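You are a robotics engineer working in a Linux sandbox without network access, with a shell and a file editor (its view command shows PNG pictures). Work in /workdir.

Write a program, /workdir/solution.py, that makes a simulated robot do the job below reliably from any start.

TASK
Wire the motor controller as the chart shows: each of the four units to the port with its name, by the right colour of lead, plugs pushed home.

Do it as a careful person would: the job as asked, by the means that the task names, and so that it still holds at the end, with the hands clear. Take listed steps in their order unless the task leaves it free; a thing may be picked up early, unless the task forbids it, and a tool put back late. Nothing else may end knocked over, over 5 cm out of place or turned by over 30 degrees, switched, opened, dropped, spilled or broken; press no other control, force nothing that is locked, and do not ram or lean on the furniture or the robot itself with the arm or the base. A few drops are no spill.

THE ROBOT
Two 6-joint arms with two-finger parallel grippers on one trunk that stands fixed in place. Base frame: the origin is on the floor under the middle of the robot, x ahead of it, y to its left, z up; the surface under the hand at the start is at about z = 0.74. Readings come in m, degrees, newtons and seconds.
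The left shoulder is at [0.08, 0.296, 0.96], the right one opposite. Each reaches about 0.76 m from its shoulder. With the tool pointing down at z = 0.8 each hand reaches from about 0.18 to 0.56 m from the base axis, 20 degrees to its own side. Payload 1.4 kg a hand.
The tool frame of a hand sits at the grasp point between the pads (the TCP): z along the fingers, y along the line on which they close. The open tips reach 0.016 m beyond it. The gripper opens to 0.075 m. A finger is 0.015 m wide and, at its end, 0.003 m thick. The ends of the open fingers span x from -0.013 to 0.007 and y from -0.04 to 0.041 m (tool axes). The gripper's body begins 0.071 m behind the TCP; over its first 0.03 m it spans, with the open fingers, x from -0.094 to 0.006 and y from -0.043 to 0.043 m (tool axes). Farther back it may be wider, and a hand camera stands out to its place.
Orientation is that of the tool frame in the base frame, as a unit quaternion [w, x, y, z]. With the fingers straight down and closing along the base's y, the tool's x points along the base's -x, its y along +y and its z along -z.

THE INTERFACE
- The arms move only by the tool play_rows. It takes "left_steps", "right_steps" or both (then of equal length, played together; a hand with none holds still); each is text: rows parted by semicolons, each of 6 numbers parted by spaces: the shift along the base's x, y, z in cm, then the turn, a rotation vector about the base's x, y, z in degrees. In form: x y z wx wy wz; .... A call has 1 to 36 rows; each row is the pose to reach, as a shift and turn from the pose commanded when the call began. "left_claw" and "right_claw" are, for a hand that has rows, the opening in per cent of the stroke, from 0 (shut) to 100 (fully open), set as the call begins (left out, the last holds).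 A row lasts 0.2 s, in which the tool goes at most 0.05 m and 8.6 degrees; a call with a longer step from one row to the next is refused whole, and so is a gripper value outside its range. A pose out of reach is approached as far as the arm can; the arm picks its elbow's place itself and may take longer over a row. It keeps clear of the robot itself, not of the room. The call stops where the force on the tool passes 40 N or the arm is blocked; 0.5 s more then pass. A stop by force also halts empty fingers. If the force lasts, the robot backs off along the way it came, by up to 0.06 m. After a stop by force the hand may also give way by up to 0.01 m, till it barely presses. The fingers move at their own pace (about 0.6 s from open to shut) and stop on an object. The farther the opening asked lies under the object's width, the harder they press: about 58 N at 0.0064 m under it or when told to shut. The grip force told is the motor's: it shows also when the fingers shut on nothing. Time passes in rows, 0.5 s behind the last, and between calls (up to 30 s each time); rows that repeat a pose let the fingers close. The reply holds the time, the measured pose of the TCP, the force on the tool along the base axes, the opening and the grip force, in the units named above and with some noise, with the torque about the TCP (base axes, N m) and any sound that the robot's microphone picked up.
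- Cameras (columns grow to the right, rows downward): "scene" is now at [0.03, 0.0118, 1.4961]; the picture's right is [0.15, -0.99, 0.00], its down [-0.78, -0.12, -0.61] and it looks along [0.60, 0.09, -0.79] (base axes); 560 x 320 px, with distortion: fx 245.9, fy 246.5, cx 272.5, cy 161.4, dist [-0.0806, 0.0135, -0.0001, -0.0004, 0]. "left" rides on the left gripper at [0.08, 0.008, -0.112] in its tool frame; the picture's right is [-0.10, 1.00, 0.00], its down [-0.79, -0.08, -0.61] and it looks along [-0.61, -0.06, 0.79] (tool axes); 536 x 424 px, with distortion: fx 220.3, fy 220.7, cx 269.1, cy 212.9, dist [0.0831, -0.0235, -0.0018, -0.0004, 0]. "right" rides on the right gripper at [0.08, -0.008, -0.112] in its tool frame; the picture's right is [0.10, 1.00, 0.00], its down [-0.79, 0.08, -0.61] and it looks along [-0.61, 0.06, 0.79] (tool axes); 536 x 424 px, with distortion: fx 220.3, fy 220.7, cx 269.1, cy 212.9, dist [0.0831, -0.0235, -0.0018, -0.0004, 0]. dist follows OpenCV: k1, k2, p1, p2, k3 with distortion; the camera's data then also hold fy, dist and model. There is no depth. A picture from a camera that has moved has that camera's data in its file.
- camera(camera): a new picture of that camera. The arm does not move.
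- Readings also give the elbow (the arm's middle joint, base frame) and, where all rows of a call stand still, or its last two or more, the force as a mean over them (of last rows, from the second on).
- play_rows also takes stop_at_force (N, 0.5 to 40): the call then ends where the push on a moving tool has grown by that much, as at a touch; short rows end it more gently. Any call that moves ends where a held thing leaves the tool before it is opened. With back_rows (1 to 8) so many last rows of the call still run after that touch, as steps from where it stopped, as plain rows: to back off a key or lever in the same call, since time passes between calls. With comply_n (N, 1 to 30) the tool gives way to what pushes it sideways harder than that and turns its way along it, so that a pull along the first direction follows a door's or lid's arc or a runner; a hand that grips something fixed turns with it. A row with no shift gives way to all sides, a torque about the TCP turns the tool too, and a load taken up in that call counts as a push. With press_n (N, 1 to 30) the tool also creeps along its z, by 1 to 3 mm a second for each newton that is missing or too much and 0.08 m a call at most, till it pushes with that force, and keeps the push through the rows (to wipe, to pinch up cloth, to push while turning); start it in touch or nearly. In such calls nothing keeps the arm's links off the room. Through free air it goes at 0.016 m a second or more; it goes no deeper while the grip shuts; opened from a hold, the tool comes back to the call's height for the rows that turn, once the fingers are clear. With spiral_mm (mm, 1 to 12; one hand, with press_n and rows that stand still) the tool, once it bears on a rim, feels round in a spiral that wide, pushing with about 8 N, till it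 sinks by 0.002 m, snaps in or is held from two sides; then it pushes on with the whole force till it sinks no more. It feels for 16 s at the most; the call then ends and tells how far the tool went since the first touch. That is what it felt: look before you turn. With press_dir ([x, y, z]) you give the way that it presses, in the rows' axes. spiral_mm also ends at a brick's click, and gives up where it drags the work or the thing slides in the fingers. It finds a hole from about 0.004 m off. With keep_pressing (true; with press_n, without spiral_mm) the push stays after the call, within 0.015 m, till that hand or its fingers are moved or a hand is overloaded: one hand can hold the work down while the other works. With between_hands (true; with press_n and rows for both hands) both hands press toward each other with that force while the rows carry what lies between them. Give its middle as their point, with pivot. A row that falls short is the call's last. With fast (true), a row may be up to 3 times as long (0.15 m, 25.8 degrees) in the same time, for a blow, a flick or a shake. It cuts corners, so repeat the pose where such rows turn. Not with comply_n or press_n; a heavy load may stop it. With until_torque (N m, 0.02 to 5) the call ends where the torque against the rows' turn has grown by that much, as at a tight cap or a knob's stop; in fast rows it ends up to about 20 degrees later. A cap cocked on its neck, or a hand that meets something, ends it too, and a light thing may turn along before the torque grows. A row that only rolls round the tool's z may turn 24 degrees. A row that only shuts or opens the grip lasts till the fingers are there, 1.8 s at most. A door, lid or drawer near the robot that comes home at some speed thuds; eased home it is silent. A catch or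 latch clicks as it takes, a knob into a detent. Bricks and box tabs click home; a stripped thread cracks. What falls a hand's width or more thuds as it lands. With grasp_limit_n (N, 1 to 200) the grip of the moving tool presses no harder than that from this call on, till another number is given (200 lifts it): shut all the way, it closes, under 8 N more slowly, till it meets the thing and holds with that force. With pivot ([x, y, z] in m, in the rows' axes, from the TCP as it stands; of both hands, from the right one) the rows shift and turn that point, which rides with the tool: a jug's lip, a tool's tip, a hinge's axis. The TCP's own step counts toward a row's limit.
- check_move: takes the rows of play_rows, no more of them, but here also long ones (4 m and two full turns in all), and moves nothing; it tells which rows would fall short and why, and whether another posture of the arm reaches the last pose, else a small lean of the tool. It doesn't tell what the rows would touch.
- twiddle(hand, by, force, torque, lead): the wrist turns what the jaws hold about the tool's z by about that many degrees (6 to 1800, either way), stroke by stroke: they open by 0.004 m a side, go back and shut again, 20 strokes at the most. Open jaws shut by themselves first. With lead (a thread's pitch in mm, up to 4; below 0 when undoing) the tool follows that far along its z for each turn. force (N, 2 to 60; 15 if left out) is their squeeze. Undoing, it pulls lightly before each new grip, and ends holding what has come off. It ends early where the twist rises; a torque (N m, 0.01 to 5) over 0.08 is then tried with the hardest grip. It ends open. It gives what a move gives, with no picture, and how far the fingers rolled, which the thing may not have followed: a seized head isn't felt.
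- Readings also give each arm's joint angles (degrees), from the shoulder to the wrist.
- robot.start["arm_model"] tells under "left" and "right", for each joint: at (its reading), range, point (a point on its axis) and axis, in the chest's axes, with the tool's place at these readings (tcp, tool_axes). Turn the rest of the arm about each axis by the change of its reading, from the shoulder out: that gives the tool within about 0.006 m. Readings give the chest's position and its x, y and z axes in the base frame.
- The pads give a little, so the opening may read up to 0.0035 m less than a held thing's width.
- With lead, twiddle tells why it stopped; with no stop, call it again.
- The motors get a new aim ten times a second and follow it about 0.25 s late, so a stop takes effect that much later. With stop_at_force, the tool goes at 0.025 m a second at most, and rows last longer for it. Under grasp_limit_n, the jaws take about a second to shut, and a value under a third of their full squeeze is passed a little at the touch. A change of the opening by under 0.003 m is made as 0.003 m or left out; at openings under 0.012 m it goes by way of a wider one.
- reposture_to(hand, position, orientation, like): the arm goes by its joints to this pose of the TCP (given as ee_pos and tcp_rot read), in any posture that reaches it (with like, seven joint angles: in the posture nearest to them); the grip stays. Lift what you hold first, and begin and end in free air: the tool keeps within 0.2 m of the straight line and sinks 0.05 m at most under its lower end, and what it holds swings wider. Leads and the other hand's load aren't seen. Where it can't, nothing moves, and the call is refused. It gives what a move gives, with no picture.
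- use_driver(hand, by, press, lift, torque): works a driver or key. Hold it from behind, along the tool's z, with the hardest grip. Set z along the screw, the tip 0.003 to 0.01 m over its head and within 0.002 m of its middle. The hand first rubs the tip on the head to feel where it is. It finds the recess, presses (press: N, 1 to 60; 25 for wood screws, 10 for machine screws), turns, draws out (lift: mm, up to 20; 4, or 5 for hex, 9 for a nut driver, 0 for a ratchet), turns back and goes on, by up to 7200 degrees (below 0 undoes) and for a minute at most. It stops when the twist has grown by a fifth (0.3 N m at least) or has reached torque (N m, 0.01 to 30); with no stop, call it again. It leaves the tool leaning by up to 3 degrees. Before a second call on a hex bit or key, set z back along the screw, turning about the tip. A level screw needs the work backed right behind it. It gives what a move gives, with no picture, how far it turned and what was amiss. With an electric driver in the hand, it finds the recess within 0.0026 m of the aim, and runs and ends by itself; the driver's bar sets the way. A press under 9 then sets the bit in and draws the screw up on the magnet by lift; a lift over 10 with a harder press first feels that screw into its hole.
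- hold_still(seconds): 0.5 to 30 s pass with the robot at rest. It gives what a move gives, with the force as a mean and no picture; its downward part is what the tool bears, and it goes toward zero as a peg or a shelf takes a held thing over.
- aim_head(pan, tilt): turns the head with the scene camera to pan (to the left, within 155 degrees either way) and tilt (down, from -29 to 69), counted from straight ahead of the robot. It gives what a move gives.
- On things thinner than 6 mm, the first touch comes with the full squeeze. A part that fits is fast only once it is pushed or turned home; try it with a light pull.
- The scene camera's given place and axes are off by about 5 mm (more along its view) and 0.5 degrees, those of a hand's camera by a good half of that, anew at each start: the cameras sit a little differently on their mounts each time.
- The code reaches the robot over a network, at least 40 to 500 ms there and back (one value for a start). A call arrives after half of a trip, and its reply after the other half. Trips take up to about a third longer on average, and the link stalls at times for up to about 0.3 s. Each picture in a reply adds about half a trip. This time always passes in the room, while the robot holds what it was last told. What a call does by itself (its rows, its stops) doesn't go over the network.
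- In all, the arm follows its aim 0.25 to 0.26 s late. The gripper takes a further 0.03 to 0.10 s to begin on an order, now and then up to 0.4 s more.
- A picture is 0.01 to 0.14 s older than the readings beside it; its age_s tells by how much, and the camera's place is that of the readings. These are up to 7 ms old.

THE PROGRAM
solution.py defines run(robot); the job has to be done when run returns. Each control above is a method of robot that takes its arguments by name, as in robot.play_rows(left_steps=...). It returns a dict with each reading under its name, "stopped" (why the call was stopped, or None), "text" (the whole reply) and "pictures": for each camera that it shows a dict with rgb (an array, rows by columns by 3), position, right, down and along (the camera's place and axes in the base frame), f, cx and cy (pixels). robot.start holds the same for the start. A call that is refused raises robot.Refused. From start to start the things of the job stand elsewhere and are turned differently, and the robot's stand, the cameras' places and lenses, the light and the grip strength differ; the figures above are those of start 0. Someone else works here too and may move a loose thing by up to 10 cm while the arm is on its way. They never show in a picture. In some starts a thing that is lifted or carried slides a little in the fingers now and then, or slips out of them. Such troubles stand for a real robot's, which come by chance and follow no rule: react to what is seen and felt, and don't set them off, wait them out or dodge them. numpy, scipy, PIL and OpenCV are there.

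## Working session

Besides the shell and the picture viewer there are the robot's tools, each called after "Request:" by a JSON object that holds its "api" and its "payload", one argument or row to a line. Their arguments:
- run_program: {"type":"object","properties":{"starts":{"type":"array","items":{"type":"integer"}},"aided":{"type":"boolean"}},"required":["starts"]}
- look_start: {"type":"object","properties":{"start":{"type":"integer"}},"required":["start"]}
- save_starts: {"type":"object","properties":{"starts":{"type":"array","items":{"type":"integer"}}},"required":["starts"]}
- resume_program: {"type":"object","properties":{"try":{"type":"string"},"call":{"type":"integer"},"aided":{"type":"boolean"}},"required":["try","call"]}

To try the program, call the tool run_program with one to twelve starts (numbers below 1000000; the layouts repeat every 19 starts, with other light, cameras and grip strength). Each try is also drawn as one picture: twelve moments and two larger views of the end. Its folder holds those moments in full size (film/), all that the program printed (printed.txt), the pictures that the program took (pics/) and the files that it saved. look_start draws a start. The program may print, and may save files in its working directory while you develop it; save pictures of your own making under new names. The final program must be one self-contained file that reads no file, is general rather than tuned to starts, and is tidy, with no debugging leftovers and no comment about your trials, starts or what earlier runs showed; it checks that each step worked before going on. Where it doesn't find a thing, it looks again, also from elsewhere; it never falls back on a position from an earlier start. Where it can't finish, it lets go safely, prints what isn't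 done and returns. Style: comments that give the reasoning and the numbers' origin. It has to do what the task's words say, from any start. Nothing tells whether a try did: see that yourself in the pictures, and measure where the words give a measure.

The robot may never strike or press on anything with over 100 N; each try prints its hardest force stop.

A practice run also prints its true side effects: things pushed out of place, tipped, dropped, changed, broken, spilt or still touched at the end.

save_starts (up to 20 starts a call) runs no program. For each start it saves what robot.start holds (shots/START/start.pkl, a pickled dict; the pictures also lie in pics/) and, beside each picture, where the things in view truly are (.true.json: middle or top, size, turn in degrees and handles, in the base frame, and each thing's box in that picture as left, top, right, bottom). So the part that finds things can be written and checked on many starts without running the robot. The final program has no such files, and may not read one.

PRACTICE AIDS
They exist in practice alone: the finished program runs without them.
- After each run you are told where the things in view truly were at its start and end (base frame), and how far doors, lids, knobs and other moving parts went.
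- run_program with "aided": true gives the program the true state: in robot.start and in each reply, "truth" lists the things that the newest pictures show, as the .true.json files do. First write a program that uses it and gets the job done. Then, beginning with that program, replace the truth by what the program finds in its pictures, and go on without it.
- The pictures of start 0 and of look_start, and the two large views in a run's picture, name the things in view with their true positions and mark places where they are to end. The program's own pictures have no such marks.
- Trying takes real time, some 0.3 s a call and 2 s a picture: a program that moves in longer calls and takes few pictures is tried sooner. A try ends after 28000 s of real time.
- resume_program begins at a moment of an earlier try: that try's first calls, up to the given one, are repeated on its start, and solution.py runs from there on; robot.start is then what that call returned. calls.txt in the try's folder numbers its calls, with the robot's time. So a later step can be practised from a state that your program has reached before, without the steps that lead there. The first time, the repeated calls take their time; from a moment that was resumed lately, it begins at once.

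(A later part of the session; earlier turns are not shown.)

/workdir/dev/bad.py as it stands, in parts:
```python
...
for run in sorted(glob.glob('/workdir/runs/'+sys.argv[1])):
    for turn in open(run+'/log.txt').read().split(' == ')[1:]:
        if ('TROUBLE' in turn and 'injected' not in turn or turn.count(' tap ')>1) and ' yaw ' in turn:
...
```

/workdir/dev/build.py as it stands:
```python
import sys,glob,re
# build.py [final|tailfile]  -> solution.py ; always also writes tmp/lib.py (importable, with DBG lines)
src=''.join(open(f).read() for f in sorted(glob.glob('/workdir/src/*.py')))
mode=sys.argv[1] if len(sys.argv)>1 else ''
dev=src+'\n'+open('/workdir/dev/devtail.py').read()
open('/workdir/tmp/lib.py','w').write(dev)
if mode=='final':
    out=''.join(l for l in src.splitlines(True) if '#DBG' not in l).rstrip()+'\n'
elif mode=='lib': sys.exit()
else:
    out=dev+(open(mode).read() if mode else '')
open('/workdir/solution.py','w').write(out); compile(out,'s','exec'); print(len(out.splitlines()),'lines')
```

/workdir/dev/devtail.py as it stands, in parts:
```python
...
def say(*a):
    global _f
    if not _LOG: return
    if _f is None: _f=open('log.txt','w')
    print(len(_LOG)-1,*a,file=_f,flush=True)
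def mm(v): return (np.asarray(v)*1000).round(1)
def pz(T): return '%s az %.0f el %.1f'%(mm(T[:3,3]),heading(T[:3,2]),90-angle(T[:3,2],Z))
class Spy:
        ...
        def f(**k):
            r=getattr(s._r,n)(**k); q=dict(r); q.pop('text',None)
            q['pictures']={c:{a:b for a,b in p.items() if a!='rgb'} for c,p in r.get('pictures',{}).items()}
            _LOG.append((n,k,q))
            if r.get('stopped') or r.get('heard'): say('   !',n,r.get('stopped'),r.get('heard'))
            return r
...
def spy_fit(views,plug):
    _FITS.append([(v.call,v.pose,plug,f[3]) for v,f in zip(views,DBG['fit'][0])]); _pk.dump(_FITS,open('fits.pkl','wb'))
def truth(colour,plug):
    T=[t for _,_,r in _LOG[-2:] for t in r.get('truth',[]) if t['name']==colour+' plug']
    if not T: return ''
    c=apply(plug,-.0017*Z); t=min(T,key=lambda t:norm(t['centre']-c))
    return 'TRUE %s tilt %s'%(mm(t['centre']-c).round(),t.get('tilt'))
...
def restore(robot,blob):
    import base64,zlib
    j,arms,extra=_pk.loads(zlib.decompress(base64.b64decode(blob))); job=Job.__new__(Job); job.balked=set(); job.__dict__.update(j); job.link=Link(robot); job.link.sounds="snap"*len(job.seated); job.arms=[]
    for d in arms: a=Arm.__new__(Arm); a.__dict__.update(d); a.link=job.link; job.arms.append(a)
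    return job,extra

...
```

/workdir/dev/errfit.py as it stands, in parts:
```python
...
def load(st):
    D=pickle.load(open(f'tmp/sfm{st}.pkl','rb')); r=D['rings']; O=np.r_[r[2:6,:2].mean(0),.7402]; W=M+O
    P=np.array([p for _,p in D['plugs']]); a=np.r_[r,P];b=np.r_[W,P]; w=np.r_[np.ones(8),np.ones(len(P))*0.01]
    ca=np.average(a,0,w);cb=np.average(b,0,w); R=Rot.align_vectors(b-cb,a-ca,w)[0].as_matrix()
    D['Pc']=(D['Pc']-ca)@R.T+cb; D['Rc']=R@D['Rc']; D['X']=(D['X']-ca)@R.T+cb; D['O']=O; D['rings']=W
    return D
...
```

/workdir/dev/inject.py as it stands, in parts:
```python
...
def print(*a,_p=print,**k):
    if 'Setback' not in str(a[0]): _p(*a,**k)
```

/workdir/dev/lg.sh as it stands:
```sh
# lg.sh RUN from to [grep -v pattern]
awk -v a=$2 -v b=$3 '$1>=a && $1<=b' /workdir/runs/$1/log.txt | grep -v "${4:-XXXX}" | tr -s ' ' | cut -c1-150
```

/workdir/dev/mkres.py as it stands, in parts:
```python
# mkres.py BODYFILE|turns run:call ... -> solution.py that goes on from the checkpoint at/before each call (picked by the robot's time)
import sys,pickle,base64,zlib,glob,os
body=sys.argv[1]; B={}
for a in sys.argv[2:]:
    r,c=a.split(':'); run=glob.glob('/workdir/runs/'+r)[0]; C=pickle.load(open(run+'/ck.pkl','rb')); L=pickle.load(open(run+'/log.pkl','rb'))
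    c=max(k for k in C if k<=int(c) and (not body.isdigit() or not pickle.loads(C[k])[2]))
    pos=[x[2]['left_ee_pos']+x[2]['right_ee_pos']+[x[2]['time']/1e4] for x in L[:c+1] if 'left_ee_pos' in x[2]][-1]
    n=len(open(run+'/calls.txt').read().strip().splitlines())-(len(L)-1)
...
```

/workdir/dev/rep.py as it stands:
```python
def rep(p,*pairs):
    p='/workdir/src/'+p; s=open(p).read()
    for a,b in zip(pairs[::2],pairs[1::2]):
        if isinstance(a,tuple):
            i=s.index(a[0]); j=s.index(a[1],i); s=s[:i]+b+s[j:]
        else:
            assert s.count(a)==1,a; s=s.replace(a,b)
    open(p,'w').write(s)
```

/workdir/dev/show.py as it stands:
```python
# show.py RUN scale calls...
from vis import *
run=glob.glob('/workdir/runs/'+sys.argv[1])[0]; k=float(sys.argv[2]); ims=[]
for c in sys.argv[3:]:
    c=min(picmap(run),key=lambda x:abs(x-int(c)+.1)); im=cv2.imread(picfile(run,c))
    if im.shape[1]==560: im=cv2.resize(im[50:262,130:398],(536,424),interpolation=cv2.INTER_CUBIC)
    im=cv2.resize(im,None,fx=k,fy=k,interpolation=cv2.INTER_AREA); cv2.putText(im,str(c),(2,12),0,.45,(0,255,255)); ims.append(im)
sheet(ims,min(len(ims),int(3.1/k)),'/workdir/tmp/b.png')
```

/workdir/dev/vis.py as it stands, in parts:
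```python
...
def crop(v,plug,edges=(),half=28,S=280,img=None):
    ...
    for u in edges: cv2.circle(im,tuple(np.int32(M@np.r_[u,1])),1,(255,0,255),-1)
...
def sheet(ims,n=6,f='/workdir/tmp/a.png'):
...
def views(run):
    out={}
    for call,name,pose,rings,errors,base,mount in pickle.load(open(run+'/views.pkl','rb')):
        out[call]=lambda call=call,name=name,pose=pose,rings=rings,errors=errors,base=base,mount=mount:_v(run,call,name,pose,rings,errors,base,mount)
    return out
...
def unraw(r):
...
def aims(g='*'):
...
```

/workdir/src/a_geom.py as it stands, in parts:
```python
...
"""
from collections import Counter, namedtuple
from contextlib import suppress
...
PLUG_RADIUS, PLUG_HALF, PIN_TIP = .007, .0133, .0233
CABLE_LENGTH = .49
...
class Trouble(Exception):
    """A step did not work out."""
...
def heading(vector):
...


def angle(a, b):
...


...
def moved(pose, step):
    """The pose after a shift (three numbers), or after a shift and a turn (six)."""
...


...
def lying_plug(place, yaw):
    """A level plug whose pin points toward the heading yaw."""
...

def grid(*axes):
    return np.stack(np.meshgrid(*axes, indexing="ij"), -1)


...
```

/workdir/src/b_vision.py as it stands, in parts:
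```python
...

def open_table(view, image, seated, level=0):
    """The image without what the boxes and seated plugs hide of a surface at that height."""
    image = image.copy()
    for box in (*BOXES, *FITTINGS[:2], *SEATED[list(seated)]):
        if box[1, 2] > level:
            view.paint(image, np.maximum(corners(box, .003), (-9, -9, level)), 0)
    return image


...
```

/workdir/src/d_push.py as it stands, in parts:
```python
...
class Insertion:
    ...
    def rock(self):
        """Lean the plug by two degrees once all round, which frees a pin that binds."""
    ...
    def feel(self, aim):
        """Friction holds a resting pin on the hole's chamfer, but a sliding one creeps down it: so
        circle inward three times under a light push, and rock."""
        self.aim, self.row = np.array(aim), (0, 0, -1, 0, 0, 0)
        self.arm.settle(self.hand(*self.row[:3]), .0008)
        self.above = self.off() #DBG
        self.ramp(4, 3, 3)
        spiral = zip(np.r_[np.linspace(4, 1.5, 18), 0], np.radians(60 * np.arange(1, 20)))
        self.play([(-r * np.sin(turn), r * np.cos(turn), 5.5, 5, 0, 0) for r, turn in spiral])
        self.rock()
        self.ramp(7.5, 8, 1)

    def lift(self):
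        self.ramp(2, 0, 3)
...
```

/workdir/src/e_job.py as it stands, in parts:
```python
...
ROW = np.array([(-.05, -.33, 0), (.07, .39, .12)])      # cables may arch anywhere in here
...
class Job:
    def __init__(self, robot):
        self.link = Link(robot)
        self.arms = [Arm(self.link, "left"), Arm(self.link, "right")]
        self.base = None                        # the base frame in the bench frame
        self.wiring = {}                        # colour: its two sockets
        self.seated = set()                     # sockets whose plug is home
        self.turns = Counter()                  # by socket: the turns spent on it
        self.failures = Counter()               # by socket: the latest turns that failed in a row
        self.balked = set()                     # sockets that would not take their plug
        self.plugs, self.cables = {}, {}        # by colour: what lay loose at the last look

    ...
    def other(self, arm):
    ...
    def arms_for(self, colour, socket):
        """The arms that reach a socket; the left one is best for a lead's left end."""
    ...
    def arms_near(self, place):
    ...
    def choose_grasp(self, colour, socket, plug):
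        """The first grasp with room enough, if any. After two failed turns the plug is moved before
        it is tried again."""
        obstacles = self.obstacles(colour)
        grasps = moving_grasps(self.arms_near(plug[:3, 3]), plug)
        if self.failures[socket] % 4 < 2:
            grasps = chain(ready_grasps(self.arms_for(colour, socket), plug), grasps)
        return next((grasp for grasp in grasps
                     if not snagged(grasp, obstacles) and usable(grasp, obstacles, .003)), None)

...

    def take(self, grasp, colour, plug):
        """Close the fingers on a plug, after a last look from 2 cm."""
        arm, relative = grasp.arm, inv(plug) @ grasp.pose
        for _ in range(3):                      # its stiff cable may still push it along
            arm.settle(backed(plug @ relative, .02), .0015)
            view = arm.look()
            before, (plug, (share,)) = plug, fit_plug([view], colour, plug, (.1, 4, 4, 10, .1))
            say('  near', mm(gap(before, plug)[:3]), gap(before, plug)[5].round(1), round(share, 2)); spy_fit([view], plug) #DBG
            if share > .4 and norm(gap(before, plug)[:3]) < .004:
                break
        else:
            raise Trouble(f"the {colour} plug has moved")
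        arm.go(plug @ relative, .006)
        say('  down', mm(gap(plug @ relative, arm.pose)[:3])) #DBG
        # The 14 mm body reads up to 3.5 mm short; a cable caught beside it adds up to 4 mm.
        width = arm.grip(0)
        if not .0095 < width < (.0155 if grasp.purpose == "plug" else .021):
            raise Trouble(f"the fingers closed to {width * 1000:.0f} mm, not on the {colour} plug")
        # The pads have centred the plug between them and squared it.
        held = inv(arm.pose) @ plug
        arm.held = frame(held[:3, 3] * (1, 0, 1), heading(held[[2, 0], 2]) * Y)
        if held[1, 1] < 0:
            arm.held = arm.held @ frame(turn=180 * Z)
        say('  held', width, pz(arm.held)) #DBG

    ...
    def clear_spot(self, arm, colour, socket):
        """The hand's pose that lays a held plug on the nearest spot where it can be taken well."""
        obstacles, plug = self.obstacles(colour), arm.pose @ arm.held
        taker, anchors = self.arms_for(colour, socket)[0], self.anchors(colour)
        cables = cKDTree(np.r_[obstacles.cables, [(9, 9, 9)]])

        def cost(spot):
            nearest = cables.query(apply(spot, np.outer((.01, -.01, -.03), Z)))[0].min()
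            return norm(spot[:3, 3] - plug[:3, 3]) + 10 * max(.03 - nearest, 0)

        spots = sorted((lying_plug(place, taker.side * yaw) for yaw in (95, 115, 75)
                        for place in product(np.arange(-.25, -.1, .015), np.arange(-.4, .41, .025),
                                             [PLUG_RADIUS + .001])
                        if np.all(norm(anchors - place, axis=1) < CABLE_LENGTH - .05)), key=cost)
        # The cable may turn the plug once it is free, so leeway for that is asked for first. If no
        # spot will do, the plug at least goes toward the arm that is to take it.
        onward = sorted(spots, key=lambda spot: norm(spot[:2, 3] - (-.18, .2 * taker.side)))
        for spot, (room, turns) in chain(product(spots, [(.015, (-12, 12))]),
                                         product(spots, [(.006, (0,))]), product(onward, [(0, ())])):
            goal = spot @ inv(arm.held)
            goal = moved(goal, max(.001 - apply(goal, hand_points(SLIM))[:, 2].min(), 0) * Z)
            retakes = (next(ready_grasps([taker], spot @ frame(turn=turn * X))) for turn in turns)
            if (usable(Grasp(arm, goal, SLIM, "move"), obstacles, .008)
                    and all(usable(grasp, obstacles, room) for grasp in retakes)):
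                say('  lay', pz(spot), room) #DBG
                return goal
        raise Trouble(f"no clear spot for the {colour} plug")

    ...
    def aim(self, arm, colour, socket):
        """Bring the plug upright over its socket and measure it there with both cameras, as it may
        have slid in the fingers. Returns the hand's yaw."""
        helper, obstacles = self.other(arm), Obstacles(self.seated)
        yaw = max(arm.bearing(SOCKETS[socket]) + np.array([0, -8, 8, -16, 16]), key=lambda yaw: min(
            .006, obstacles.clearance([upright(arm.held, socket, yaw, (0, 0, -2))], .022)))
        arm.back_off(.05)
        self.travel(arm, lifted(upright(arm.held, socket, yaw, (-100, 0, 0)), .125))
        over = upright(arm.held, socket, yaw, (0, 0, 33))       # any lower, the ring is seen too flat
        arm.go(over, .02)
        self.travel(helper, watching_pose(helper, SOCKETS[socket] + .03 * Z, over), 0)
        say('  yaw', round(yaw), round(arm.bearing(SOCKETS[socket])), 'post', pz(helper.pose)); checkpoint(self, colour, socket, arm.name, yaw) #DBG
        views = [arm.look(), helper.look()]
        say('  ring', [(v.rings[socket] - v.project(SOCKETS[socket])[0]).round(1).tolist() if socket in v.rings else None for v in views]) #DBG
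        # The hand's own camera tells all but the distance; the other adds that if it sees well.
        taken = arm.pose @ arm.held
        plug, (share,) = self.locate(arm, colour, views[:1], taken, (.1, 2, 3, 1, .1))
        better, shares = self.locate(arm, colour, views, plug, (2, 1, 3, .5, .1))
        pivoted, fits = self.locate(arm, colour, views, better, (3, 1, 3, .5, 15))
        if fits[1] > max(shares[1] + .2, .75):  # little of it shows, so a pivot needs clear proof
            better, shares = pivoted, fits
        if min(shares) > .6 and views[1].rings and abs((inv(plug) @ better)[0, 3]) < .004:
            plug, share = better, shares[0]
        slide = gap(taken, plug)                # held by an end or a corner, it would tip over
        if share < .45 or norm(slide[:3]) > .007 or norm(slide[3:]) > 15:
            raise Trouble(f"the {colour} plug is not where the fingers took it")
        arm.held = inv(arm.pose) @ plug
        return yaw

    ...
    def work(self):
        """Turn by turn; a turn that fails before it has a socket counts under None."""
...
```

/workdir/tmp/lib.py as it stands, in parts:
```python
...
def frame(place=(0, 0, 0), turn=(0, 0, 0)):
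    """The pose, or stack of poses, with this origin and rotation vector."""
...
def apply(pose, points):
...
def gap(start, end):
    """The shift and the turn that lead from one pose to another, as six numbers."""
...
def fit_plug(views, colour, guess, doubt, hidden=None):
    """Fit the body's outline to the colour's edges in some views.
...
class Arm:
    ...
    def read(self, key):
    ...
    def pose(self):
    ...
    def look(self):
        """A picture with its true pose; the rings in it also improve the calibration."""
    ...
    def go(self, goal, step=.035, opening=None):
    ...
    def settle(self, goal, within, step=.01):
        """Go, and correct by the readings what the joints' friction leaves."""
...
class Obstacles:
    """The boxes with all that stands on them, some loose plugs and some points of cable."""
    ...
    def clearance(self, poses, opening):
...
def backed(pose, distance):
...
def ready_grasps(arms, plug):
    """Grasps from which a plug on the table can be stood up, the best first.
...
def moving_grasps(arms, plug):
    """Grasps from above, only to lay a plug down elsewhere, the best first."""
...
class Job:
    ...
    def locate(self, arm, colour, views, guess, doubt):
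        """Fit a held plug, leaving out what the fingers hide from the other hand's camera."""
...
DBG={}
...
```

```bash
cd /workdir/dev && python show.py 034_start46 .75 561 571 572 776 783 784 1 1 >/dev/null; python show.py 034_start46 .75 562 571 572 776; cp ../tmp/b.png ../tmp/c.png;  python show.py 034_start45 .75 251 261 1065 1072; python - <<'E'
import cv2,numpy as np
cv2.imwrite('/workdir/tmp/b.png',np.vstack([cv2.imread('/workdir/tmp/c.png'),cv2.imread('/workdir/tmp/b.png')]))
import pickle
L=pickle.load(open('/workdir/runs/034_start46/log.pkl','rb'))
for i in list(range(560,573))+list(range(776,785)):
    r=L[i][2]
    if 'left_ft_force' in r: print(i,L[i][0],r['left_grip_width'],r['left_ft_force'],r['left_ee_pos'])
E
```

```text
560 play_rows 0.0259 [0.0, -0.3, 1.1] [0.4016, 0.1861, 0.771]
561 play_rows 0.0259 [-3.3, 1.6, 2.3] [0.4026, 0.1862, 0.7698]
563 play_rows 0.0259 [-1.6, 0.5, 3.6] [0.4016, 0.1989, 0.7538]
564 play_rows 0.0147 [-0.8, -0.5, 3.1] [0.4023, 0.1996, 0.7539]
565 play_rows 0.0147 [-1.0, 2.2, -2.3] [0.4055, 0.1744, 0.7933]
566 play_rows 0.0147 [-0.4, -0.4, -2.8] [0.4092, 0.1738, 0.8965]
567 play_rows 0.0147 [3.3, -1.9, -0.5] [0.4114, 0.2225, 0.9192]
568 play_rows 0.0147 [-1.1, -0.7, 2.8] [0.4158, 0.2223, 0.8827]
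569 play_rows 0.0147 [-4.0, 0.2, 2.1] [0.5136, 0.2068, 0.8455]
570 play_rows 0.0147 [-4.4, 1.3, 1.7] [0.5136, 0.2069, 0.8455]
777 play_rows 0.0255 [-3.4, 1.6, 4.1] [0.4079, 0.1898, 0.7593]
778 play_rows 0.0147 [-1.0, 0.9, 3.5] [0.4085, 0.1894, 0.7593]
779 play_rows 0.0147 [0.1, -0.2, -2.9] [0.3908, 0.1685, 0.7982]
780 play_rows 0.0147 [3.6, -1.7, -3.7] [0.4142, 0.2212, 0.8797]
781 play_rows 0.0147 [-3.6, 0.3, 2.1] [0.5138, 0.2066, 0.8471]
782 play_rows 0.0147 [-3.3, 0.4, 1.7] [0.5138, 0.2067, 0.8471]
```

View /workdir/tmp/b.png

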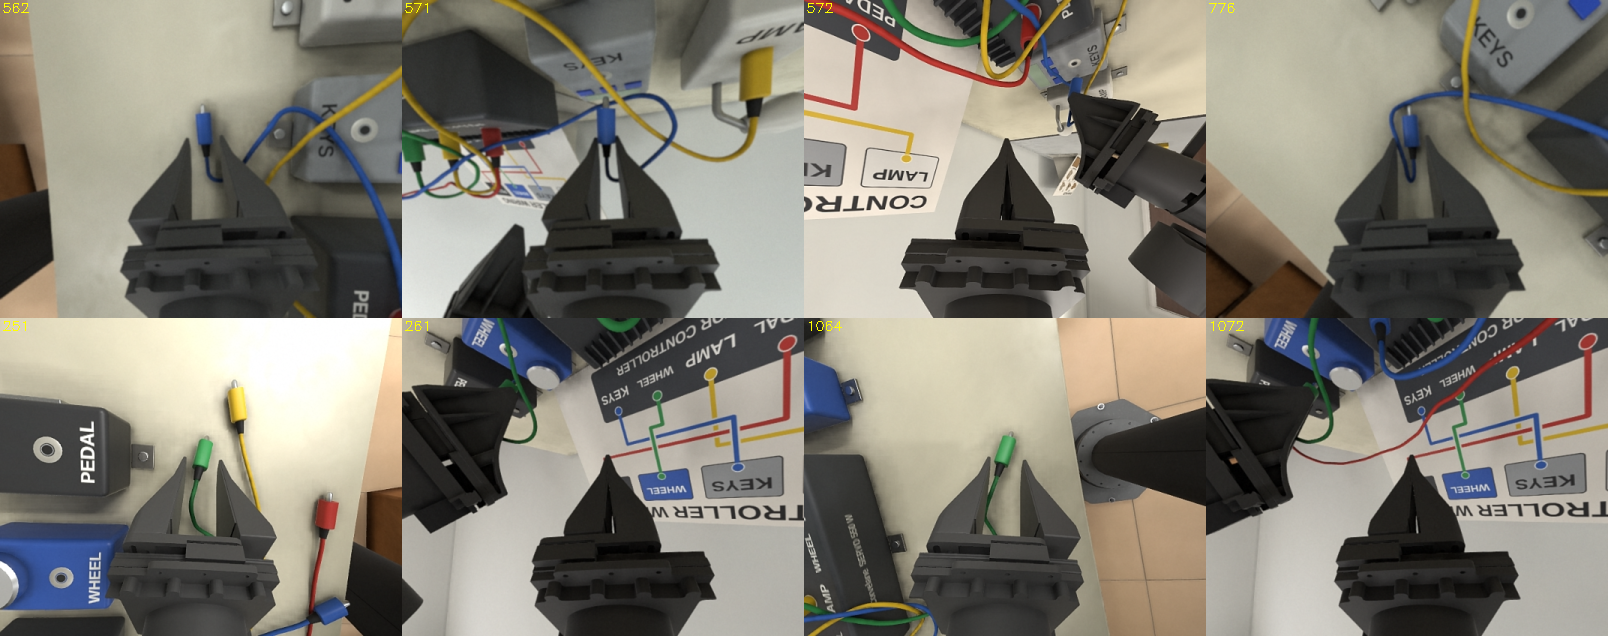

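```bash
cd /workdir/dev && python build.py lib && cat > t_tilt.py <<'E'
from vis import *
import re
n=0
for g in sys.argv[1:]:
 for run in sorted(glob.glob('/workdir/runs/'+g)):
    L=pickle.load(open(run+'/log.pkl','rb')); B=pickle.load(open(run+'/views.pkl','rb'))[0][5]
    for turn in open(run+'/log.txt').read().split(' == ')[1:]:
        if ' yaw ' not in turn or 'TRUE' not in turn: continue
        T=[re.sub(' +',' ',l) for l in turn.splitlines()]; g=lambda k:[l for l in T if ' %s '%k in l]; col=T[0].split()[0]
        P=np.array(re.findall(r'\[(.*?)\]',g('see')[-1])[0].split(),float)/1000; out=[]
        for l in (g('see')[-1],g('near')[-1]):
            t=min((t for t in L[int(l.split()[0])][2]['truth'] if t['name']==col+' plug'),key=lambda t:norm(apply(B,t['centre'])-P)); out.append((90-t['tilt'],round(t['centre'][2]*1000-747)))
        a=int(g('fit')[0].split()[-1]); n+=1
        if a>3 or abs(out[1][0])>3 or out[1][1]>1: print(run[-11:].replace('start',''),T[0][0],T[0][-4:],out,'aim',a,g('held')[-1].split()[2],len(g('tap')),'TROUBLE' in turn,end=' | ')
print(n)
E
python t_tilt.py '027*' '029*'; python t_tilt.py '03[234]*'
```

```text
027_15 g unit [(-4, 2), (-4, 2)] aim 5 0.0147 1 False | 027_24 r port [(7, 2), (7, 2)] aim 6 0.0137 1 False | 027_32 b unit [(19, 5), (19, 5)] aim 1 0.0144 1 False | /027_8 g unit [(-6, 1), (-6, 1)] aim 5 0.0133 1 False | 029_19 b port [(0, 0), (0, 0)] aim 4 0.0132 1 False | 029_30 g unit [(0, 0), (0, 0)] aim 8 0.0137 4 True | 029_30 g unit [(0, 1), (0, 1)] aim 6 play_rows 0 True | 029_35 g unit [(31, 7), (27, 6)] aim 5 0.0145 1 False | 139
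033_19 g unit [(0, 0), (0, 0)] aim 11 0.0132 2 True | 033_19 g unit [(0, 1), (0, 1)] aim 8 0.0135 1 False | 033_23 g unit [(13, 3), (9, 3)] aim 10 0.0137 5 True | 033_23 g unit [(38, 9), (38, 9)] aim 38 0.0139 1 True | 033_23 b port [(5, 1), (5, 1)] aim 4 0.0135 1 False | 033_36 g port [(3, 2), (3, 2)] aim 1 0.0148 1 False | 034_29 g unit [(26, 6), (26, 6)] aim 22 0.0134 1 True | 034_30 b port [(8, 2), (8, 2)] aim 2 0.0137 1 False | 034_43 g unit [(0, 5), (0, 5)] aim 1 0.0147 5 True | 034_43 r port [(0, 0), (0, 0)] aim 6 0.0132 0 True | 034_43 r port [(0, 0), (0, 0)] aim 10 0.0132 1 True | 034_43 g port [(0, 0), (0, 0)] aim 12 0.0147 0 True | 034_43 r port [(-1, 1), (-1, 1)] aim 17 0.0132 0 True | 034_45 g unit [(27, 6), (27, 6)] aim 29 0.0134 1 True | 034_45 g unit [(26, 6), (26, 6)] aim 28 0.0134 1 True | 034_45 g unit [(29, 7), (25, 6)] aim 27 0.0137 1 True | 034_45 g unit [(31, 7), (31, 7)] aim 33 0.014 1 True | 034_46 g unit [(6, 2), (6, 2)] aim 5 0.0136 1 False | 034_46 b unit [(0, 0), (0, 1)] aim 13 0.0154 0 True | 034_46 b unit [(0, 1), (0, 1)] aim 7 0.015 0 True | 034_46 b unit [(0, 0), (0, 0)] aim 9 0.0147 0 True | 034_46 b unit [(0, 1), (-1, 1)] aim 15 0.014 0 True | 034_46 b unit [(0, 1), (0, 0)] aim 16 0.0136 0 True | 034_50 b port [(8, 2), (8, 2)] aim 1 0.0142 1 True | 141
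```

```bash
cd /workdir/dev && cat > t_pitch2.py <<'E'
from vis import *
import lib,types; lib.spy_fit=lambda *a:0
R=[];ims=[]
for a in aims():
    V=[unraw(r) for r in a['views']]; arm=types.SimpleNamespace(pose=a['hand'],mount=a['mount']); job=types.SimpleNamespace(base=V[0].base); c=a['colour']
    taken=a['hand']@a['held']
    t=min((t for v in V for t in v.truth if t['name']==c+' plug'),key=lambda t:norm(apply(V[0].base,t['centre'])-taken[:3,3]))
    p,(s0,)=max((Job.locate(job,arm,c,V[:1],taken@frame(z*Z),(.1,2,3,1,.1)) for z in (0,.01)),key=lambda r:r[1][0])
    q,(s1,)=Job.locate(job,arm,c,V[:1],p,(4,2,3,1,20)); E=DBG['fit'][0][0][3]; g=gap(np.eye(4),inv(taken)@q); R.append((t['tilt'],g[4],g[0]*1000,s0,s1))
    if t['tilt']>8:
        print(a['name'],np.round(R[-1],1),end=' | ')
        for v in V:
            im=crop(v,p,half=220*.035/norm(v.pose[:3,3]-p[:3,3]),S=160); cv2.putText(im,a['name']+' %d'%t['tilt'],(2,12),0,.45,(0,255,255)); ims.append(im)
R=np.array(R); ok=R[:,0]<4; print('\nnormal',R[ok].mean(0),R[ok].std(0)); sheet(ims[:30],10)
E
python t_pitch2.py
```

```text
033:19:232 [ 11.  -14.2  -1.5   0.8   0.9] | 033:23:195 [10.  -4.8 -0.4  0.8  0.8] | 033:23:282 [38.   2.3 -5.9  0.7  0.8] | 034:29:188 [22.  -8.3 -1.3  0.7  0.9] | 034:43:852 [10.  -1.  -1.8  0.9  0.9] | 034:43:920 [ 12.   -2.1 -22.7   0.5   0.5] | 034:43:1086 [17.  -5.6 -0.3  0.8  0.8] | 034:45:261 [29.  13.2 -6.   0.9  1. ] | 034:45:317 [28.  12.9 -3.6  0.9  1. ] | 034:45:1072 [27.  -0.1 -1.2  1.   1. ] | 034:45:1123 [33.  14.  -6.2  0.8  1. ] | 034:46:424 [ 13.   -3.3 -10.3   0.6   0.8] | 034:46:572 [ 9.  -0.4 -6.7  0.7  0.8] | 034:46:623 [15.  33.5  0.4  0.5  0.7] | 034:46:691 [16.  33.4  1.1  0.5  0.8] | 
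normal [ 1.0579 -2.0834 -2.0222  0.7742  0.8323] [0.6206 5.4086 3.3654 0.0721 0.0863]
```

View /workdir/tmp/a.png

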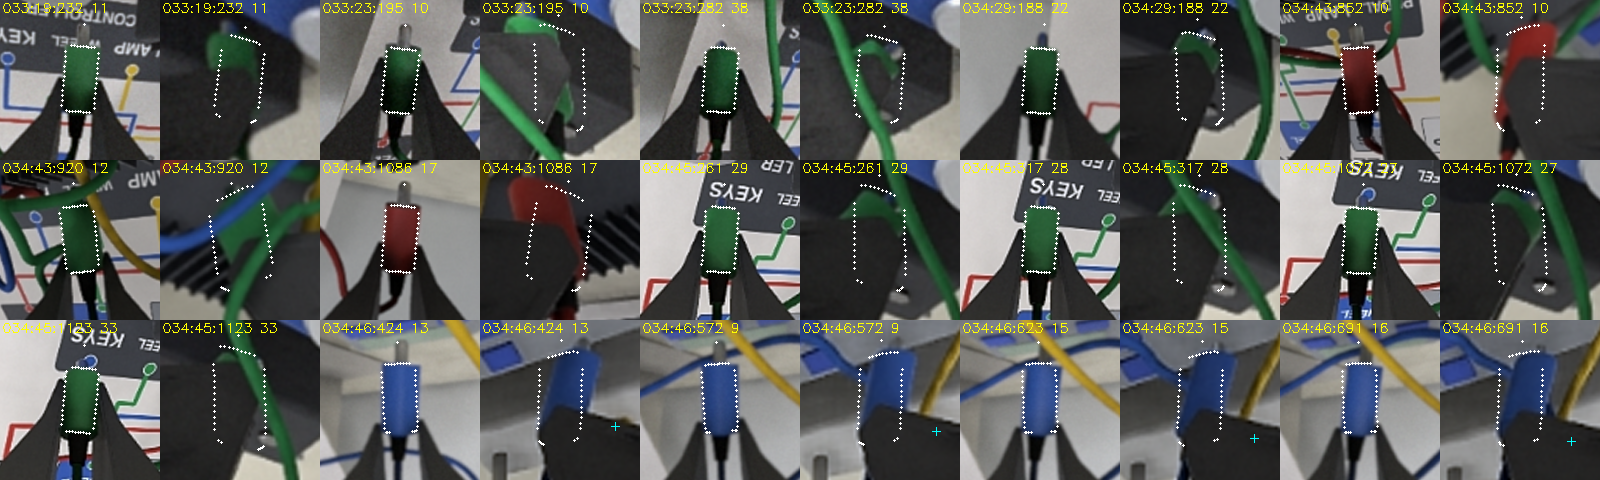

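```bash
cd /workdir/dev && cat > /tmp/ed.py <<'E'
from rep import rep
rep('e_job.py',
('    def take(self','        # The 14 mm body reads'),'''    def true_lie(self, grasp, colour, plug):
        """A plug's cable may prop up its rear end. From above that does not show, but from 8 cm to
        the side it makes the plug seem turned."""
        arm, start, obstacles = grasp.arm, backed(grasp.pose, .06), Obstacles(self.seated, more=[ROW])
        sides = [moved(start @ frame(way * Y), .02 * Z) for way in (-.08, .08)]
        views = [arm.look()]
        arm.go(max([start, *filter(arm.reaches, sides)],
                   key=lambda pose: obstacles.clearance([pose], grasp.opening) - .01 * (pose is start)))
        views.append(arm.look())
        arm.go(start)
        seen, shares = fit_plug(views, colour, plug, (5, 4, 4, 10, 25))
        pitch = angle(seen[:3, 2], Z) - 90
        say('  lie', round(pitch, 1), mm(seen[2, 3] - PLUG_RADIUS), np.round(shares, 2), mm(gap(views[0].pose, views[1].pose)[:3]), truth(colour, inv(self.base) @ seen)); spy_fit(views, seen) #DBG
        if min(shares) < .4 or abs(pitch) < 7:
            return plug
        height = PLUG_RADIUS + PLUG_HALF * abs(seen[2, 2])      # its lower end is on the table
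        return lying_plug((*seen[:2, 3], height), heading(seen[:3, 2])) @ frame(turn=pitch * Y)

    def take(self, grasp, colour, plug):
        """Close the fingers on a plug. They may push it along by its stiff cable, so they look
        from 2 cm and again when they stand astride it, and follow."""
        arm, relative = grasp.arm, inv(plug) @ grasp.pose
        if grasp.purpose == "plug":
            plug = self.true_lie(grasp, colour, plug)
        for distance in (.02, 0):
            for _ in range(3):
                arm.settle(backed(plug @ relative, distance), .0015 if distance else .01, .006)
                view = arm.look()
                fits = [fit_plug([view], colour, plug @ frame(slide * Z), (.1, 4, 4, 10, .1))
                        for slide in (0, .007, .014, -.007)]
                before, (plug, (share,)) = plug, max(fits, key=lambda fit: fit[1][0] + .1 * (fit is fits[0]))
                say('  near', distance, mm((inv(before) @ plug)[:3, 3]), gap(before, plug)[5].round(1), np.round([f[1][0] for f in fits], 2), truth(colour, inv(self.base) @ plug)); spy_fit([view], plug) #DBG
                if share > .4 and norm(gap(before, plug)[:3]) < .004:
                    break
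            else:
                raise Trouble(f"the {colour} plug has moved")
        say('  down', mm(gap(plug @ relative, arm.pose)[:3])) #DBG
''',
'abs((inv(plug) @ better)[0, 3]) < .004:','-.007 < (inv(plug) @ better)[0, 3] < .004:',
'''        grasps = moving_grasps(self.arms_near(plug[:3, 3]), plug)
        if self.failures[socket] % 4 < 2:
            grasps = chain(ready_grasps(self.arms_for(colour, socket), plug), grasps)''','''        grasps = moving_grasps([arms[0], self.other(arms[0])], plug)
        if self.failures[socket] % 4 < 2:
            grasps = chain(ready_grasps(arms, plug), grasps)''',
'''        obstacles = self.obstacles(colour)
        grasps''','''        arms, obstacles = self.arms_for(colour, socket), self.obstacles(colour)
        grasps''',
'''            return norm(spot[:3, 3] - plug[:3, 3]) + 10 * max(.03 - nearest, 0)
''','''            tried = sum(norm(gap(spot, earlier)[:3]) < .05 for earlier in self.laid[socket])
            return norm(gap(spot, plug)[:3]) + 10 * max(.03 - nearest, 0) + tried
''',
'''                say('  lay', pz(spot), room) #DBG
''','''                say('  lay', pz(spot), room) #DBG
                self.laid[socket].append(spot)
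''',
'''        self.balked = set() ''','''        self.laid = defaultdict(list)           # by socket: where its plug has been laid down
        self.balked = set() ''',
'on the nearest spot where it can be taken well.','on the nearest new spot where it can be taken.')
rep('a_geom.py','Counter, namedtuple','Counter, defaultdict, namedtuple')
E
PYTHONPATH=. python /tmp/ed.py; sed -i 's/job.balked=set();/job.balked=set(); job.laid=defaultdict(list);/' devtail.py; cat > ../tmp/body.py <<'E'
job.turns.clear(); job.failures.clear(); DBG['turns']=1; job.work()
E
grep -h "survey" ../runs/034_start46/log.txt | cut -c1-60 | sed -n 10,14p; python mkres.py ../tmp/body.py 034_start45:245 033_start23:269 034_start29:173 034_start46:411 033_start19:218
```

```text
324 survey r(-252,184,92) r(-200,-340,-80) ev 2:0.46 6:0.48
381 survey r(-252,184,92) r(-200,-340,-80) b(-95,146,-30) ev
399 survey r(-252,184,92) r(-200,-340,-80) b(-125,175,66) ev
411 survey r(-252,184,93) r(-200,-340,-79) b(-121,199,52) ev
439 survey r(-252,184,92) r(-200,-340,-80) b(-161,258,80) ev
1520 lines
resume 034_start45 237
resume 033_start23 264
resume 034_start29 170
resume 034_start46 408
resume 033_start19 215
```

Request:
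{"api": "resume_program", "payload": {
  "try": "034_start45",
  "call": 237,
  "aided": true
}}

```text
start 45: the program ran to its end; ended at 475 s after 51 calls; force stops 0; side effects: none; picture: runs/039_start45/film.png
truly, at the start (base frame, m): yellow lead middle [0.396, -0.068, 0.744]; yellow plug middle [0.447, 0.19, 0.747], turned -15.0 degrees; yellow plug middle [0.376, -0.331, 0.747], turned 170.0 degrees; red lead middle [0.287, 0.035, 0.743]; red plug middle [0.29, 0.299, 0.747], turned 36.0 degrees; red plug middle [0.286, -0.23, 0.747], turned 168.0 degrees; blue lead middle [0.388, 0.097, 0.744]; blue plug middle [0.397, 0.354, 0.747], turned -177.0 degrees; blue plug middle [0.269, -0.121, 0.747], turned -51.0 degrees; green lead middle [0.426, -0.009, 0.743]; green plug middle [0.423, 0.256, 0.747], turned 9.0 degrees; green plug middle [0.429, -0.274, 0.747], turned 9.0 degrees
truly, at the end (base frame, m): yellow lead middle [0.4, -0.094, 0.748]; yellow plug middle [0.483, 0.137, 0.747], turned 180.0 degrees; red lead middle [0.287, 0.035, 0.743]; red plug middle [0.29, 0.299, 0.747], turned 23.0 degrees; red plug middle [0.286, -0.23, 0.747], turned 170.0 degrees; blue lead middle [0.395, 0.074, 0.744]; blue plug middle [0.4, 0.33, 0.747], turned 13.0 degrees; blue plug middle [0.271, -0.123, 0.748], turned 167.0 degrees; green lead middle [0.491, -0.08, 0.803]; green plug middle [0.533, -0.016, 0.816], turned -35.0 degrees; green plug middle [0.526, -0.18, 0.796], turned 102.0 degrees; wiring chart middle [0.741, -0.038, 0.873], turned -96.0 degrees
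```

Request:
{"api": "resume_program", "payload": {
  "try": "034_start29",
  "call": 170,
  "aided": true
}}

```text
start 29: the program ran to its end; ended at 362 s after 55 calls; force stops 1, the hardest at 40 N; side effects: none; picture: runs/040_start29/film.png
truly, at the start (base frame, m): yellow lead middle [0.428, -0.15, 0.743]; yellow plug middle [0.496, 0.095, 0.747], turned -50.0 degrees; yellow plug middle [0.425, -0.413, 0.747], turned 173.0 degrees; red lead middle [0.343, -0.172, 0.743]; red plug middle [0.321, 0.092, 0.747], turned 20.0 degrees; red plug middle [0.369, -0.436, 0.747], turned 176.0 degrees; blue lead middle [0.401, 0.078, 0.743]; blue plug middle [0.437, 0.34, 0.747], turned 36.0 degrees; blue plug middle [0.379, -0.185, 0.747], turned 41.0 degrees; green lead middle [0.424, -0.03, 0.746]; green plug middle [0.373, 0.215, 0.747], turned 23.0 degrees; green plug middle [0.321, -0.24, 0.748], turned 119.0 degrees
truly, at the end (base frame, m): yellow lead middle [0.431, -0.154, 0.745]; yellow plug middle [0.484, 0.101, 0.747], turned 7.0 degrees; yellow plug middle [0.421, -0.41, 0.747], turned -167.0 degrees; red lead middle [0.343, -0.172, 0.743]; red plug middle [0.321, 0.092, 0.747], turned 17.0 degrees; blue lead middle [0.401, 0.078, 0.743]; blue plug middle [0.437, 0.34, 0.747], turned 63.0 degrees; blue plug middle [0.37, -0.185, 0.747], turned 168.0 degrees; green lead middle [0.37, -0.13, 0.752]; green plug middle [0.425, -0.002, 0.748], turned -59.0 degrees; green plug middle [0.315, -0.235, 0.755], turned 58.0 degrees
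Setback: stopped in row 3 (right hand): the force on the tool passed its limit at 40 N (the readings are from after the stop); the commanded pose is now the measured one.
```

Request:
{"api": "resume_program", "payload": {
  "try": "034_start46",
  "call": 408,
  "aided": true
}}

```text
start 46: the program ran to its end; ended at 808 s after 22 calls; force stops 0; side effects: blue lead is still touched; picture: runs/041_start46/film.png
truly, at the start (base frame, m): yellow lead middle [0.399, -0.007, 0.743]; yellow plug middle [0.399, 0.258, 0.747], turned 172.0 degrees; yellow plug middle [0.4, -0.272, 0.747], turned 8.0 degrees; red lead middle [0.307, -0.066, 0.743]; red plug middle [0.283, 0.197, 0.747], turned 177.0 degrees; red plug middle [0.333, -0.33, 0.747], turned 14.0 degrees; blue lead middle [0.341, 0.112, 0.743]; blue plug middle [0.319, 0.376, 0.747], turned 13.0 degrees; blue plug middle [0.363, -0.152, 0.747], turned 177.0 degrees; green lead middle [0.428, 0.089, 0.743]; green plug middle [0.424, 0.353, 0.747], turned 9.0 degrees; green plug middle [0.432, -0.176, 0.747], turned 9.0 degrees
truly, at the end (base frame, m): yellow lead middle [0.505, 0.161, 0.814]; yellow plug middle [0.533, 0.036, 0.815], turned -150.0 degrees; red lead middle [0.308, -0.066, 0.743]; red plug middle [0.282, 0.197, 0.747], turned 16.0 degrees; red plug middle [0.333, -0.33, 0.747], turned 178.0 degrees; blue lead middle [0.436, 0.051, 0.791]; blue plug middle [0.423, 0.249, 0.747], turned -49.0 degrees; blue plug middle [0.533, -0.068, 0.815], turned -161.0 degrees; green lead middle [0.512, -0.035, 0.824]; green plug middle [0.533, -0.016, 0.815], turned -31.0 degrees; green plug middle [0.527, -0.18, 0.796], turned 115.0 degrees; wiring chart middle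 [0.757, -0.066, 0.873], turned -73.0 degrees
Setback: the blue plug has moved.
```

```bash
cd /workdir/dev && for r in 039_start45 040_start29 041_start46; do sh lg.sh $r 0 999 'look\|yaw\|ring'; done
```

```text
4 survey r(-244,291,85) r(-250,-242,-90) y(-148,-346,-72) y(-53,129,77) g(-114,-299,-120) b(-133,322,91) b(-265,-134,-155) ev 6:0.51
4 == green WHEEL unit
7 see [-111.3 -290.6 7. ] az -104 el -0.0 [1.]
11 see [-113.2 -294.7 7. ] az -102 el -0.0 [0.9]
12 grasp right plug [-113. -288.8 15.2] az -92 el -58.0
16 lie 26.4 4.0 [0.97 0.9 ] [-78.3 3.9 25.8] TRUE [ 3. -3. 1.] tilt 63
19 near 0.02 [-0. -0.1 0.2] 0.3 [0.79 0.79 0.38 0.81] TRUE [ 3. -3. -1.] tilt 63
21 near 0 [-0. 0.1 -0. ] -0.3 [0.81 0.48 0.31 0.81] TRUE [ 3. -3. -1.] tilt 63
21 down [0.2 0.2 0. ]
22 held 0.0134 [0.4 0. 9.4] az 0 el 31.9
28 fit [-0. -1. 2.6] [-0.2 -0. ] [0.86] TRUE [ 4. -5. 2.] tilt 3
28 fit [-0.6 0.1 -0.4] [-0.1 0. ] [0.88 0.86] TRUE [ 4. -4. 1.] tilt 3
28 fit [-1.5 0. -0.2] [0. 4.7] [0.98 0.92] TRUE [ 6. -4. 1.] tilt 3
40 fit [-1.9 0. 0.5] [-0. -0.] [0.74] TRUE [ 5. -5. -0.] tilt 3
40 depth 3.7 0.74
40 tap 0.7 0 [ 0.6 -0.5 1.5] [-2.6 1.8 -7.9] sunk 3.6808561269824485
42 ! play_rows None snap
44 PUSH 17 [ -9.1 1.8 -20.8] [ 6. 1. 15.]
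46 fit [-0.8 0. 0.3] [-0. -0.] [1.] TRUE [ 4. -4. 0.] tilt 2
46 depth 9.3 1.0
46 HOME 9.266868902016306
51 real s 114 cpu 5
4 survey r(-216,129,94) r(-160,-402,-80) y(-57,138,64) y(-106,-370,-68) g(-159,-265,-81) b(-102,382,81) b(-162,-149,-88) ev
4 == green WHEEL unit
6 see [-163.7 -260.3 7.1] az -69 el -0.0 [0.95]
7 grasp right plug [-163.2 -255. 17.7] az -93 el -60.0
11 lie 10.1 4.5 [0.9 0.71] [-75.5 -13.5 34.9] TRUE [-1. -4. 1.] tilt 64
14 near 0.02 [-0. -0.7 1.4] 2.4 [0.79 0.79 0.29 0.79] TRUE [-1. -2. 4.] tilt 64
16 near 0 [-0. 0.3 -0.1] 1.1 [0.73 0.73 0.24 0.75] TRUE [-1. -3. 4.] tilt 64
16 down [-0.7 1. -0.2]
17 held 0.0134 [ 0.8 0. 11.8] az 0 el 26.8
23 fit [-0. -0.1 -1.1] [ 0.2 -0. ] [0.67] TRUE [-6. -2. 2.] tilt 17
23 fit [-0.8 0.1 -0. ] [ 0. -0.] [0.7 0.61] TRUE [-6. -2. 2.] tilt 17
23 fit [ 0.7 -0.1 -0.3] [ 0. -6.1] [0.88 0.5 ] TRUE [-7. -3. 1.] tilt 17
35 fit [0. 0. 0.] [0. 0.] [0.05] TRUE [-8. -3. -3.] tilt 15
35 depth 3.2 0.05
35 tap 0.7 0 [ 1.8 -0.4 2.5] [-4. 0.9 -9.6] sunk None
40 ! play_rows stopped in row 3 (right hand): the force on the tool passed its limit at 40 N (the readings are from after the stop); the commanded pos
41 TROUBLE stopped in row 3 (right hand): the force on the tool passed its limit at 40 N (the readings are from after the stop); the commanded pose is
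45 lay [-220. -200. 8.] az -75 el 0.0 0.015
55 real s 155 cpu 4
4 survey r(-252,184,92) r(-200,-341,-79) b(-121,199,52) ev 2:0.43 6:0.47
4 == blue KEYS unit
6 see [-118.8 201.6 7.1] az 54 el -0.1 [1.]
7 grasp left plug [-122.2 196.8 15.2] az 54 el -58.0
11 lie 5.4 -1.7 [1. 1.] [-67.6 50.6 21.3] TRUE [ 2. -14. 2.] tilt 90
14 near 0.02 [-0. -0.1 2.2] -0.9 [0.92 0.92 0.54 0.9 ] TRUE [ 2. -13. 1.] tilt 90
16 near 0 [-0. 4.7 10.6] 1.9 [0.21 0.5 0.52 0.19] TRUE [ 3. -13. 3.] tilt 100
18 near 0 [-0. 2.7 9.4] 2.0 [0.17 0.5 0.5 0.21] TRUE [ 4. -13. 3.] tilt 100
20 near 0 [-0. 2.3 9.6] 1.8 [0.19 0.5 0.5 0.22] TRUE [ 3. -16. 3.] tilt 100
20 TROUBLE the blue plug has moved
22 real s 54 cpu 4
```

```bash
cd /workdir/dev && cat > /tmp/ed.py <<'E'
from rep import rep
rep('a_geom.py','''def grid(*axes):''','''def propped(plug, pitch):
    """The plug with its rear end raised by so many degrees, and its lower end on the table."""
    height = PLUG_RADIUS + PLUG_HALF * np.sin(np.radians(abs(pitch)))
    return lying_plug((*plug[:2, 3], height), heading(plug[:3, 2])) @ frame(turn=pitch * Y)


def grid(*axes):''')
rep('e_job.py',
'''        seen, shares = fit_plug(views, colour, plug, (5, 4, 4, 10, 25))
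''','''        seen, shares = best_fit(views, colour, [propped(plug, pitch) for pitch in (0, 15, 30)],
                                (5, 4, 4, 10, 25))
''',
('        if min(shares) < .4 or abs(pitch) < 7:','    def take(self'),'''        return propped(seen, pitch) if min(shares) > .4 and abs(pitch) > 7 else plug

''',
('                fits = [fit_plug([view]','                if share > .4 and norm'),'''                guesses = [plug @ frame(slide * Z) for slide in (0, .009, -.009)]
                before, (plug, (share,)) = plug, best_fit([view], colour, guesses, (.1, 4, 4, 10, .1))
                say('  near', distance, mm((inv(before) @ plug)[:3, 3]), gap(before, plug)[5].round(1), round(share, 2), truth(colour, inv(self.base) @ plug)); spy_fit([view], plug) #DBG
''',
'''            return norm(gap(spot, plug)[:3]) + 10 * max(.03 - nearest, 0) + tried
''','''            slack = np.sum(CABLE_LENGTH - norm(anchors - spot[:3, 3], axis=1))      # it makes loops
            return norm(gap(spot, plug)[:3]) + 10 * max(.03 - nearest, 0) + tried + slack / 2
''')
rep('b_vision.py','''def open_table(''','''def best_fit(views, colour, guesses, doubt):
    """The best fit from several guesses, for one reaches only 5 mm or so; the first is favoured."""
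    fits = [fit_plug(views, colour, guess, doubt) for guess in guesses]
    return max(fits, key=lambda fit: np.mean(fit[1]) + .03 * (fit is fits[0]))


def open_table(''')
rep('d_push.py','''                self.rock()
                break
''','''                self.rock()
            if self.snapped or norm(self.arm.read("ft_force")) > 32:    # a wedged pin: keep under 40
                break
''')
E
PYTHONPATH=. python /tmp/ed.py; python build.py lib; cat > t_lie.py <<'E'
from vis import *
import re
R=[]
for g in sys.argv[1:]:
 for run in sorted(glob.glob('/workdir/runs/'+g)):
    V=views(run)
    for l in open(run+'/log.txt'):
        w=l.split()
        if w[1:2]==['==']: col=w[2]
        if w[1:2]==['see']: plug=lying_plug(np.array(re.findall(r'\[(.*?)\]',l)[0].split(),float)/1000,float(w[w.index('az')+1]))
        if w[1:2]==['lie']:
            vs=[V[c]() for c in sorted(V) if c<=int(w[0])][-2:]; true=90-int(w[-1]); out=[]
            for p in (0,15,30):
                s,sh=fit_plug(vs,col,propped(plug,p),(5,4,4,10,25)); out.append((round(angle(s[:3,2],Z)-90),round(s[2,3]*1000-7),round(np.mean(sh),2)))
            b=max(out,key=lambda o:o[2]+.03*(o is out[0])); R.append((true,*b))
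            if abs(true)>6 or abs(b[0]-true)>5: print(run[-11:],w[0],true,np.array(out).tolist())
R=np.array(R); ok=abs(R[:,0])<3; print(len(R),R[ok].mean(0),R[ok].std(0))
E
python t_lie.py '039*' '04[01]*'; python - <<'E'
import pickle
L=pickle.load(open('/workdir/runs/040_start29/log.pkl','rb'))
for i in range(33,42): print(i,L[i][2].get('right_ft_force'),L[i][2].get('right_joint angles'))
E
```

```text
039_start45 16 27 [[26.0, 4.0, 0.94], [28.0, 4.0, 0.95], [26.0, 4.0, 0.95]]
040_start29 11 26 [[35.0, 3.0, 0.93], [6.0, 5.0, 0.78], [36.0, 3.0, 0.94]]
3 [ 0.  5. -2.  1.] [0. 0. 0. 0.]
33 [-4.7, -0.9, 5.4] [7.4, 32.1, 0.0, 135.8, -49.3, 87.0, 1.2]
34 [-2.5, -0.8, 11.7] [7.5, 32.4, 0.0, 136.1, -50.0, 87.1, 1.0]
35 None None
36 [-14.8, -2.5, 24.3] [7.4, 33.2, 0.0, 136.7, -51.6, 87.2, 0.9]
37 [-10.2, -1.5, 24.8] [7.4, 33.8, 0.0, 136.8, -51.5, 87.3, 0.9]
38 [-12.2, -0.7, 29.6] [7.5, 34.0, 0.0, 137.1, -51.5, 87.3, 0.8]
39 [-9.0, -2.2, 33.0] [7.4, 34.1, 0.0, 137.3, -51.7, 87.3, 0.8]
40 [-13.1, -2.3, 14.5] [7.5, 33.7, 0.0, 137.5, -55.1, 87.1, 1.0]
41 [0.4, 0.3, -2.8] [7.4, 27.7, 0.0, 135.2, -41.6, 87.2, 0.8]
```

```bash
cd /workdir/dev && cat > /tmp/t.py <<'E'
from vis import *
ims=[]
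for run,c,plug in (('040_start29',11,lying_plug((-.1637,-.2603,.007),-69)),('039_start45',16,lying_plug((-.1132,-.2947,.007),-102)),):
    run='/workdir/runs/'+run; V=views(run); cs=[k for k in sorted(V) if k<=c][-2:]; vs=[V[k]() for k in cs]; L=pickle.load(open(run+'/log.pkl','rb'))
    for k in cs: print([(t['centre'],t['yaw'],t['tilt']) for t in L[k][2]['truth'] if t['name']=='green plug'],vs[cs.index(k)].rings.keys())
    for p in (15,30):
        s,sh=fit_plug(vs,'green',propped(plug,p),(5,4,4,10,25)); print(pz(s),sh)
        ims+=[crop(v,s,f[3],half=32,S=200) for v,f in zip(vs,DBG['fit'][0])]
sheet(ims,8)
E
PYTHONPATH=. python /tmp/t.py
```

```text
Traceback (most recent call last):
  File "/tmp/t.py", line 1, in <module>
    from vis import *
  File "/workdir/dev/vis.py", line 2, in <module>
    from lib import *
  File "/workdir/tmp/lib.py", line 16, in <module>
    import cv2
ModuleNotFoundError: No module named 'cv2'
```

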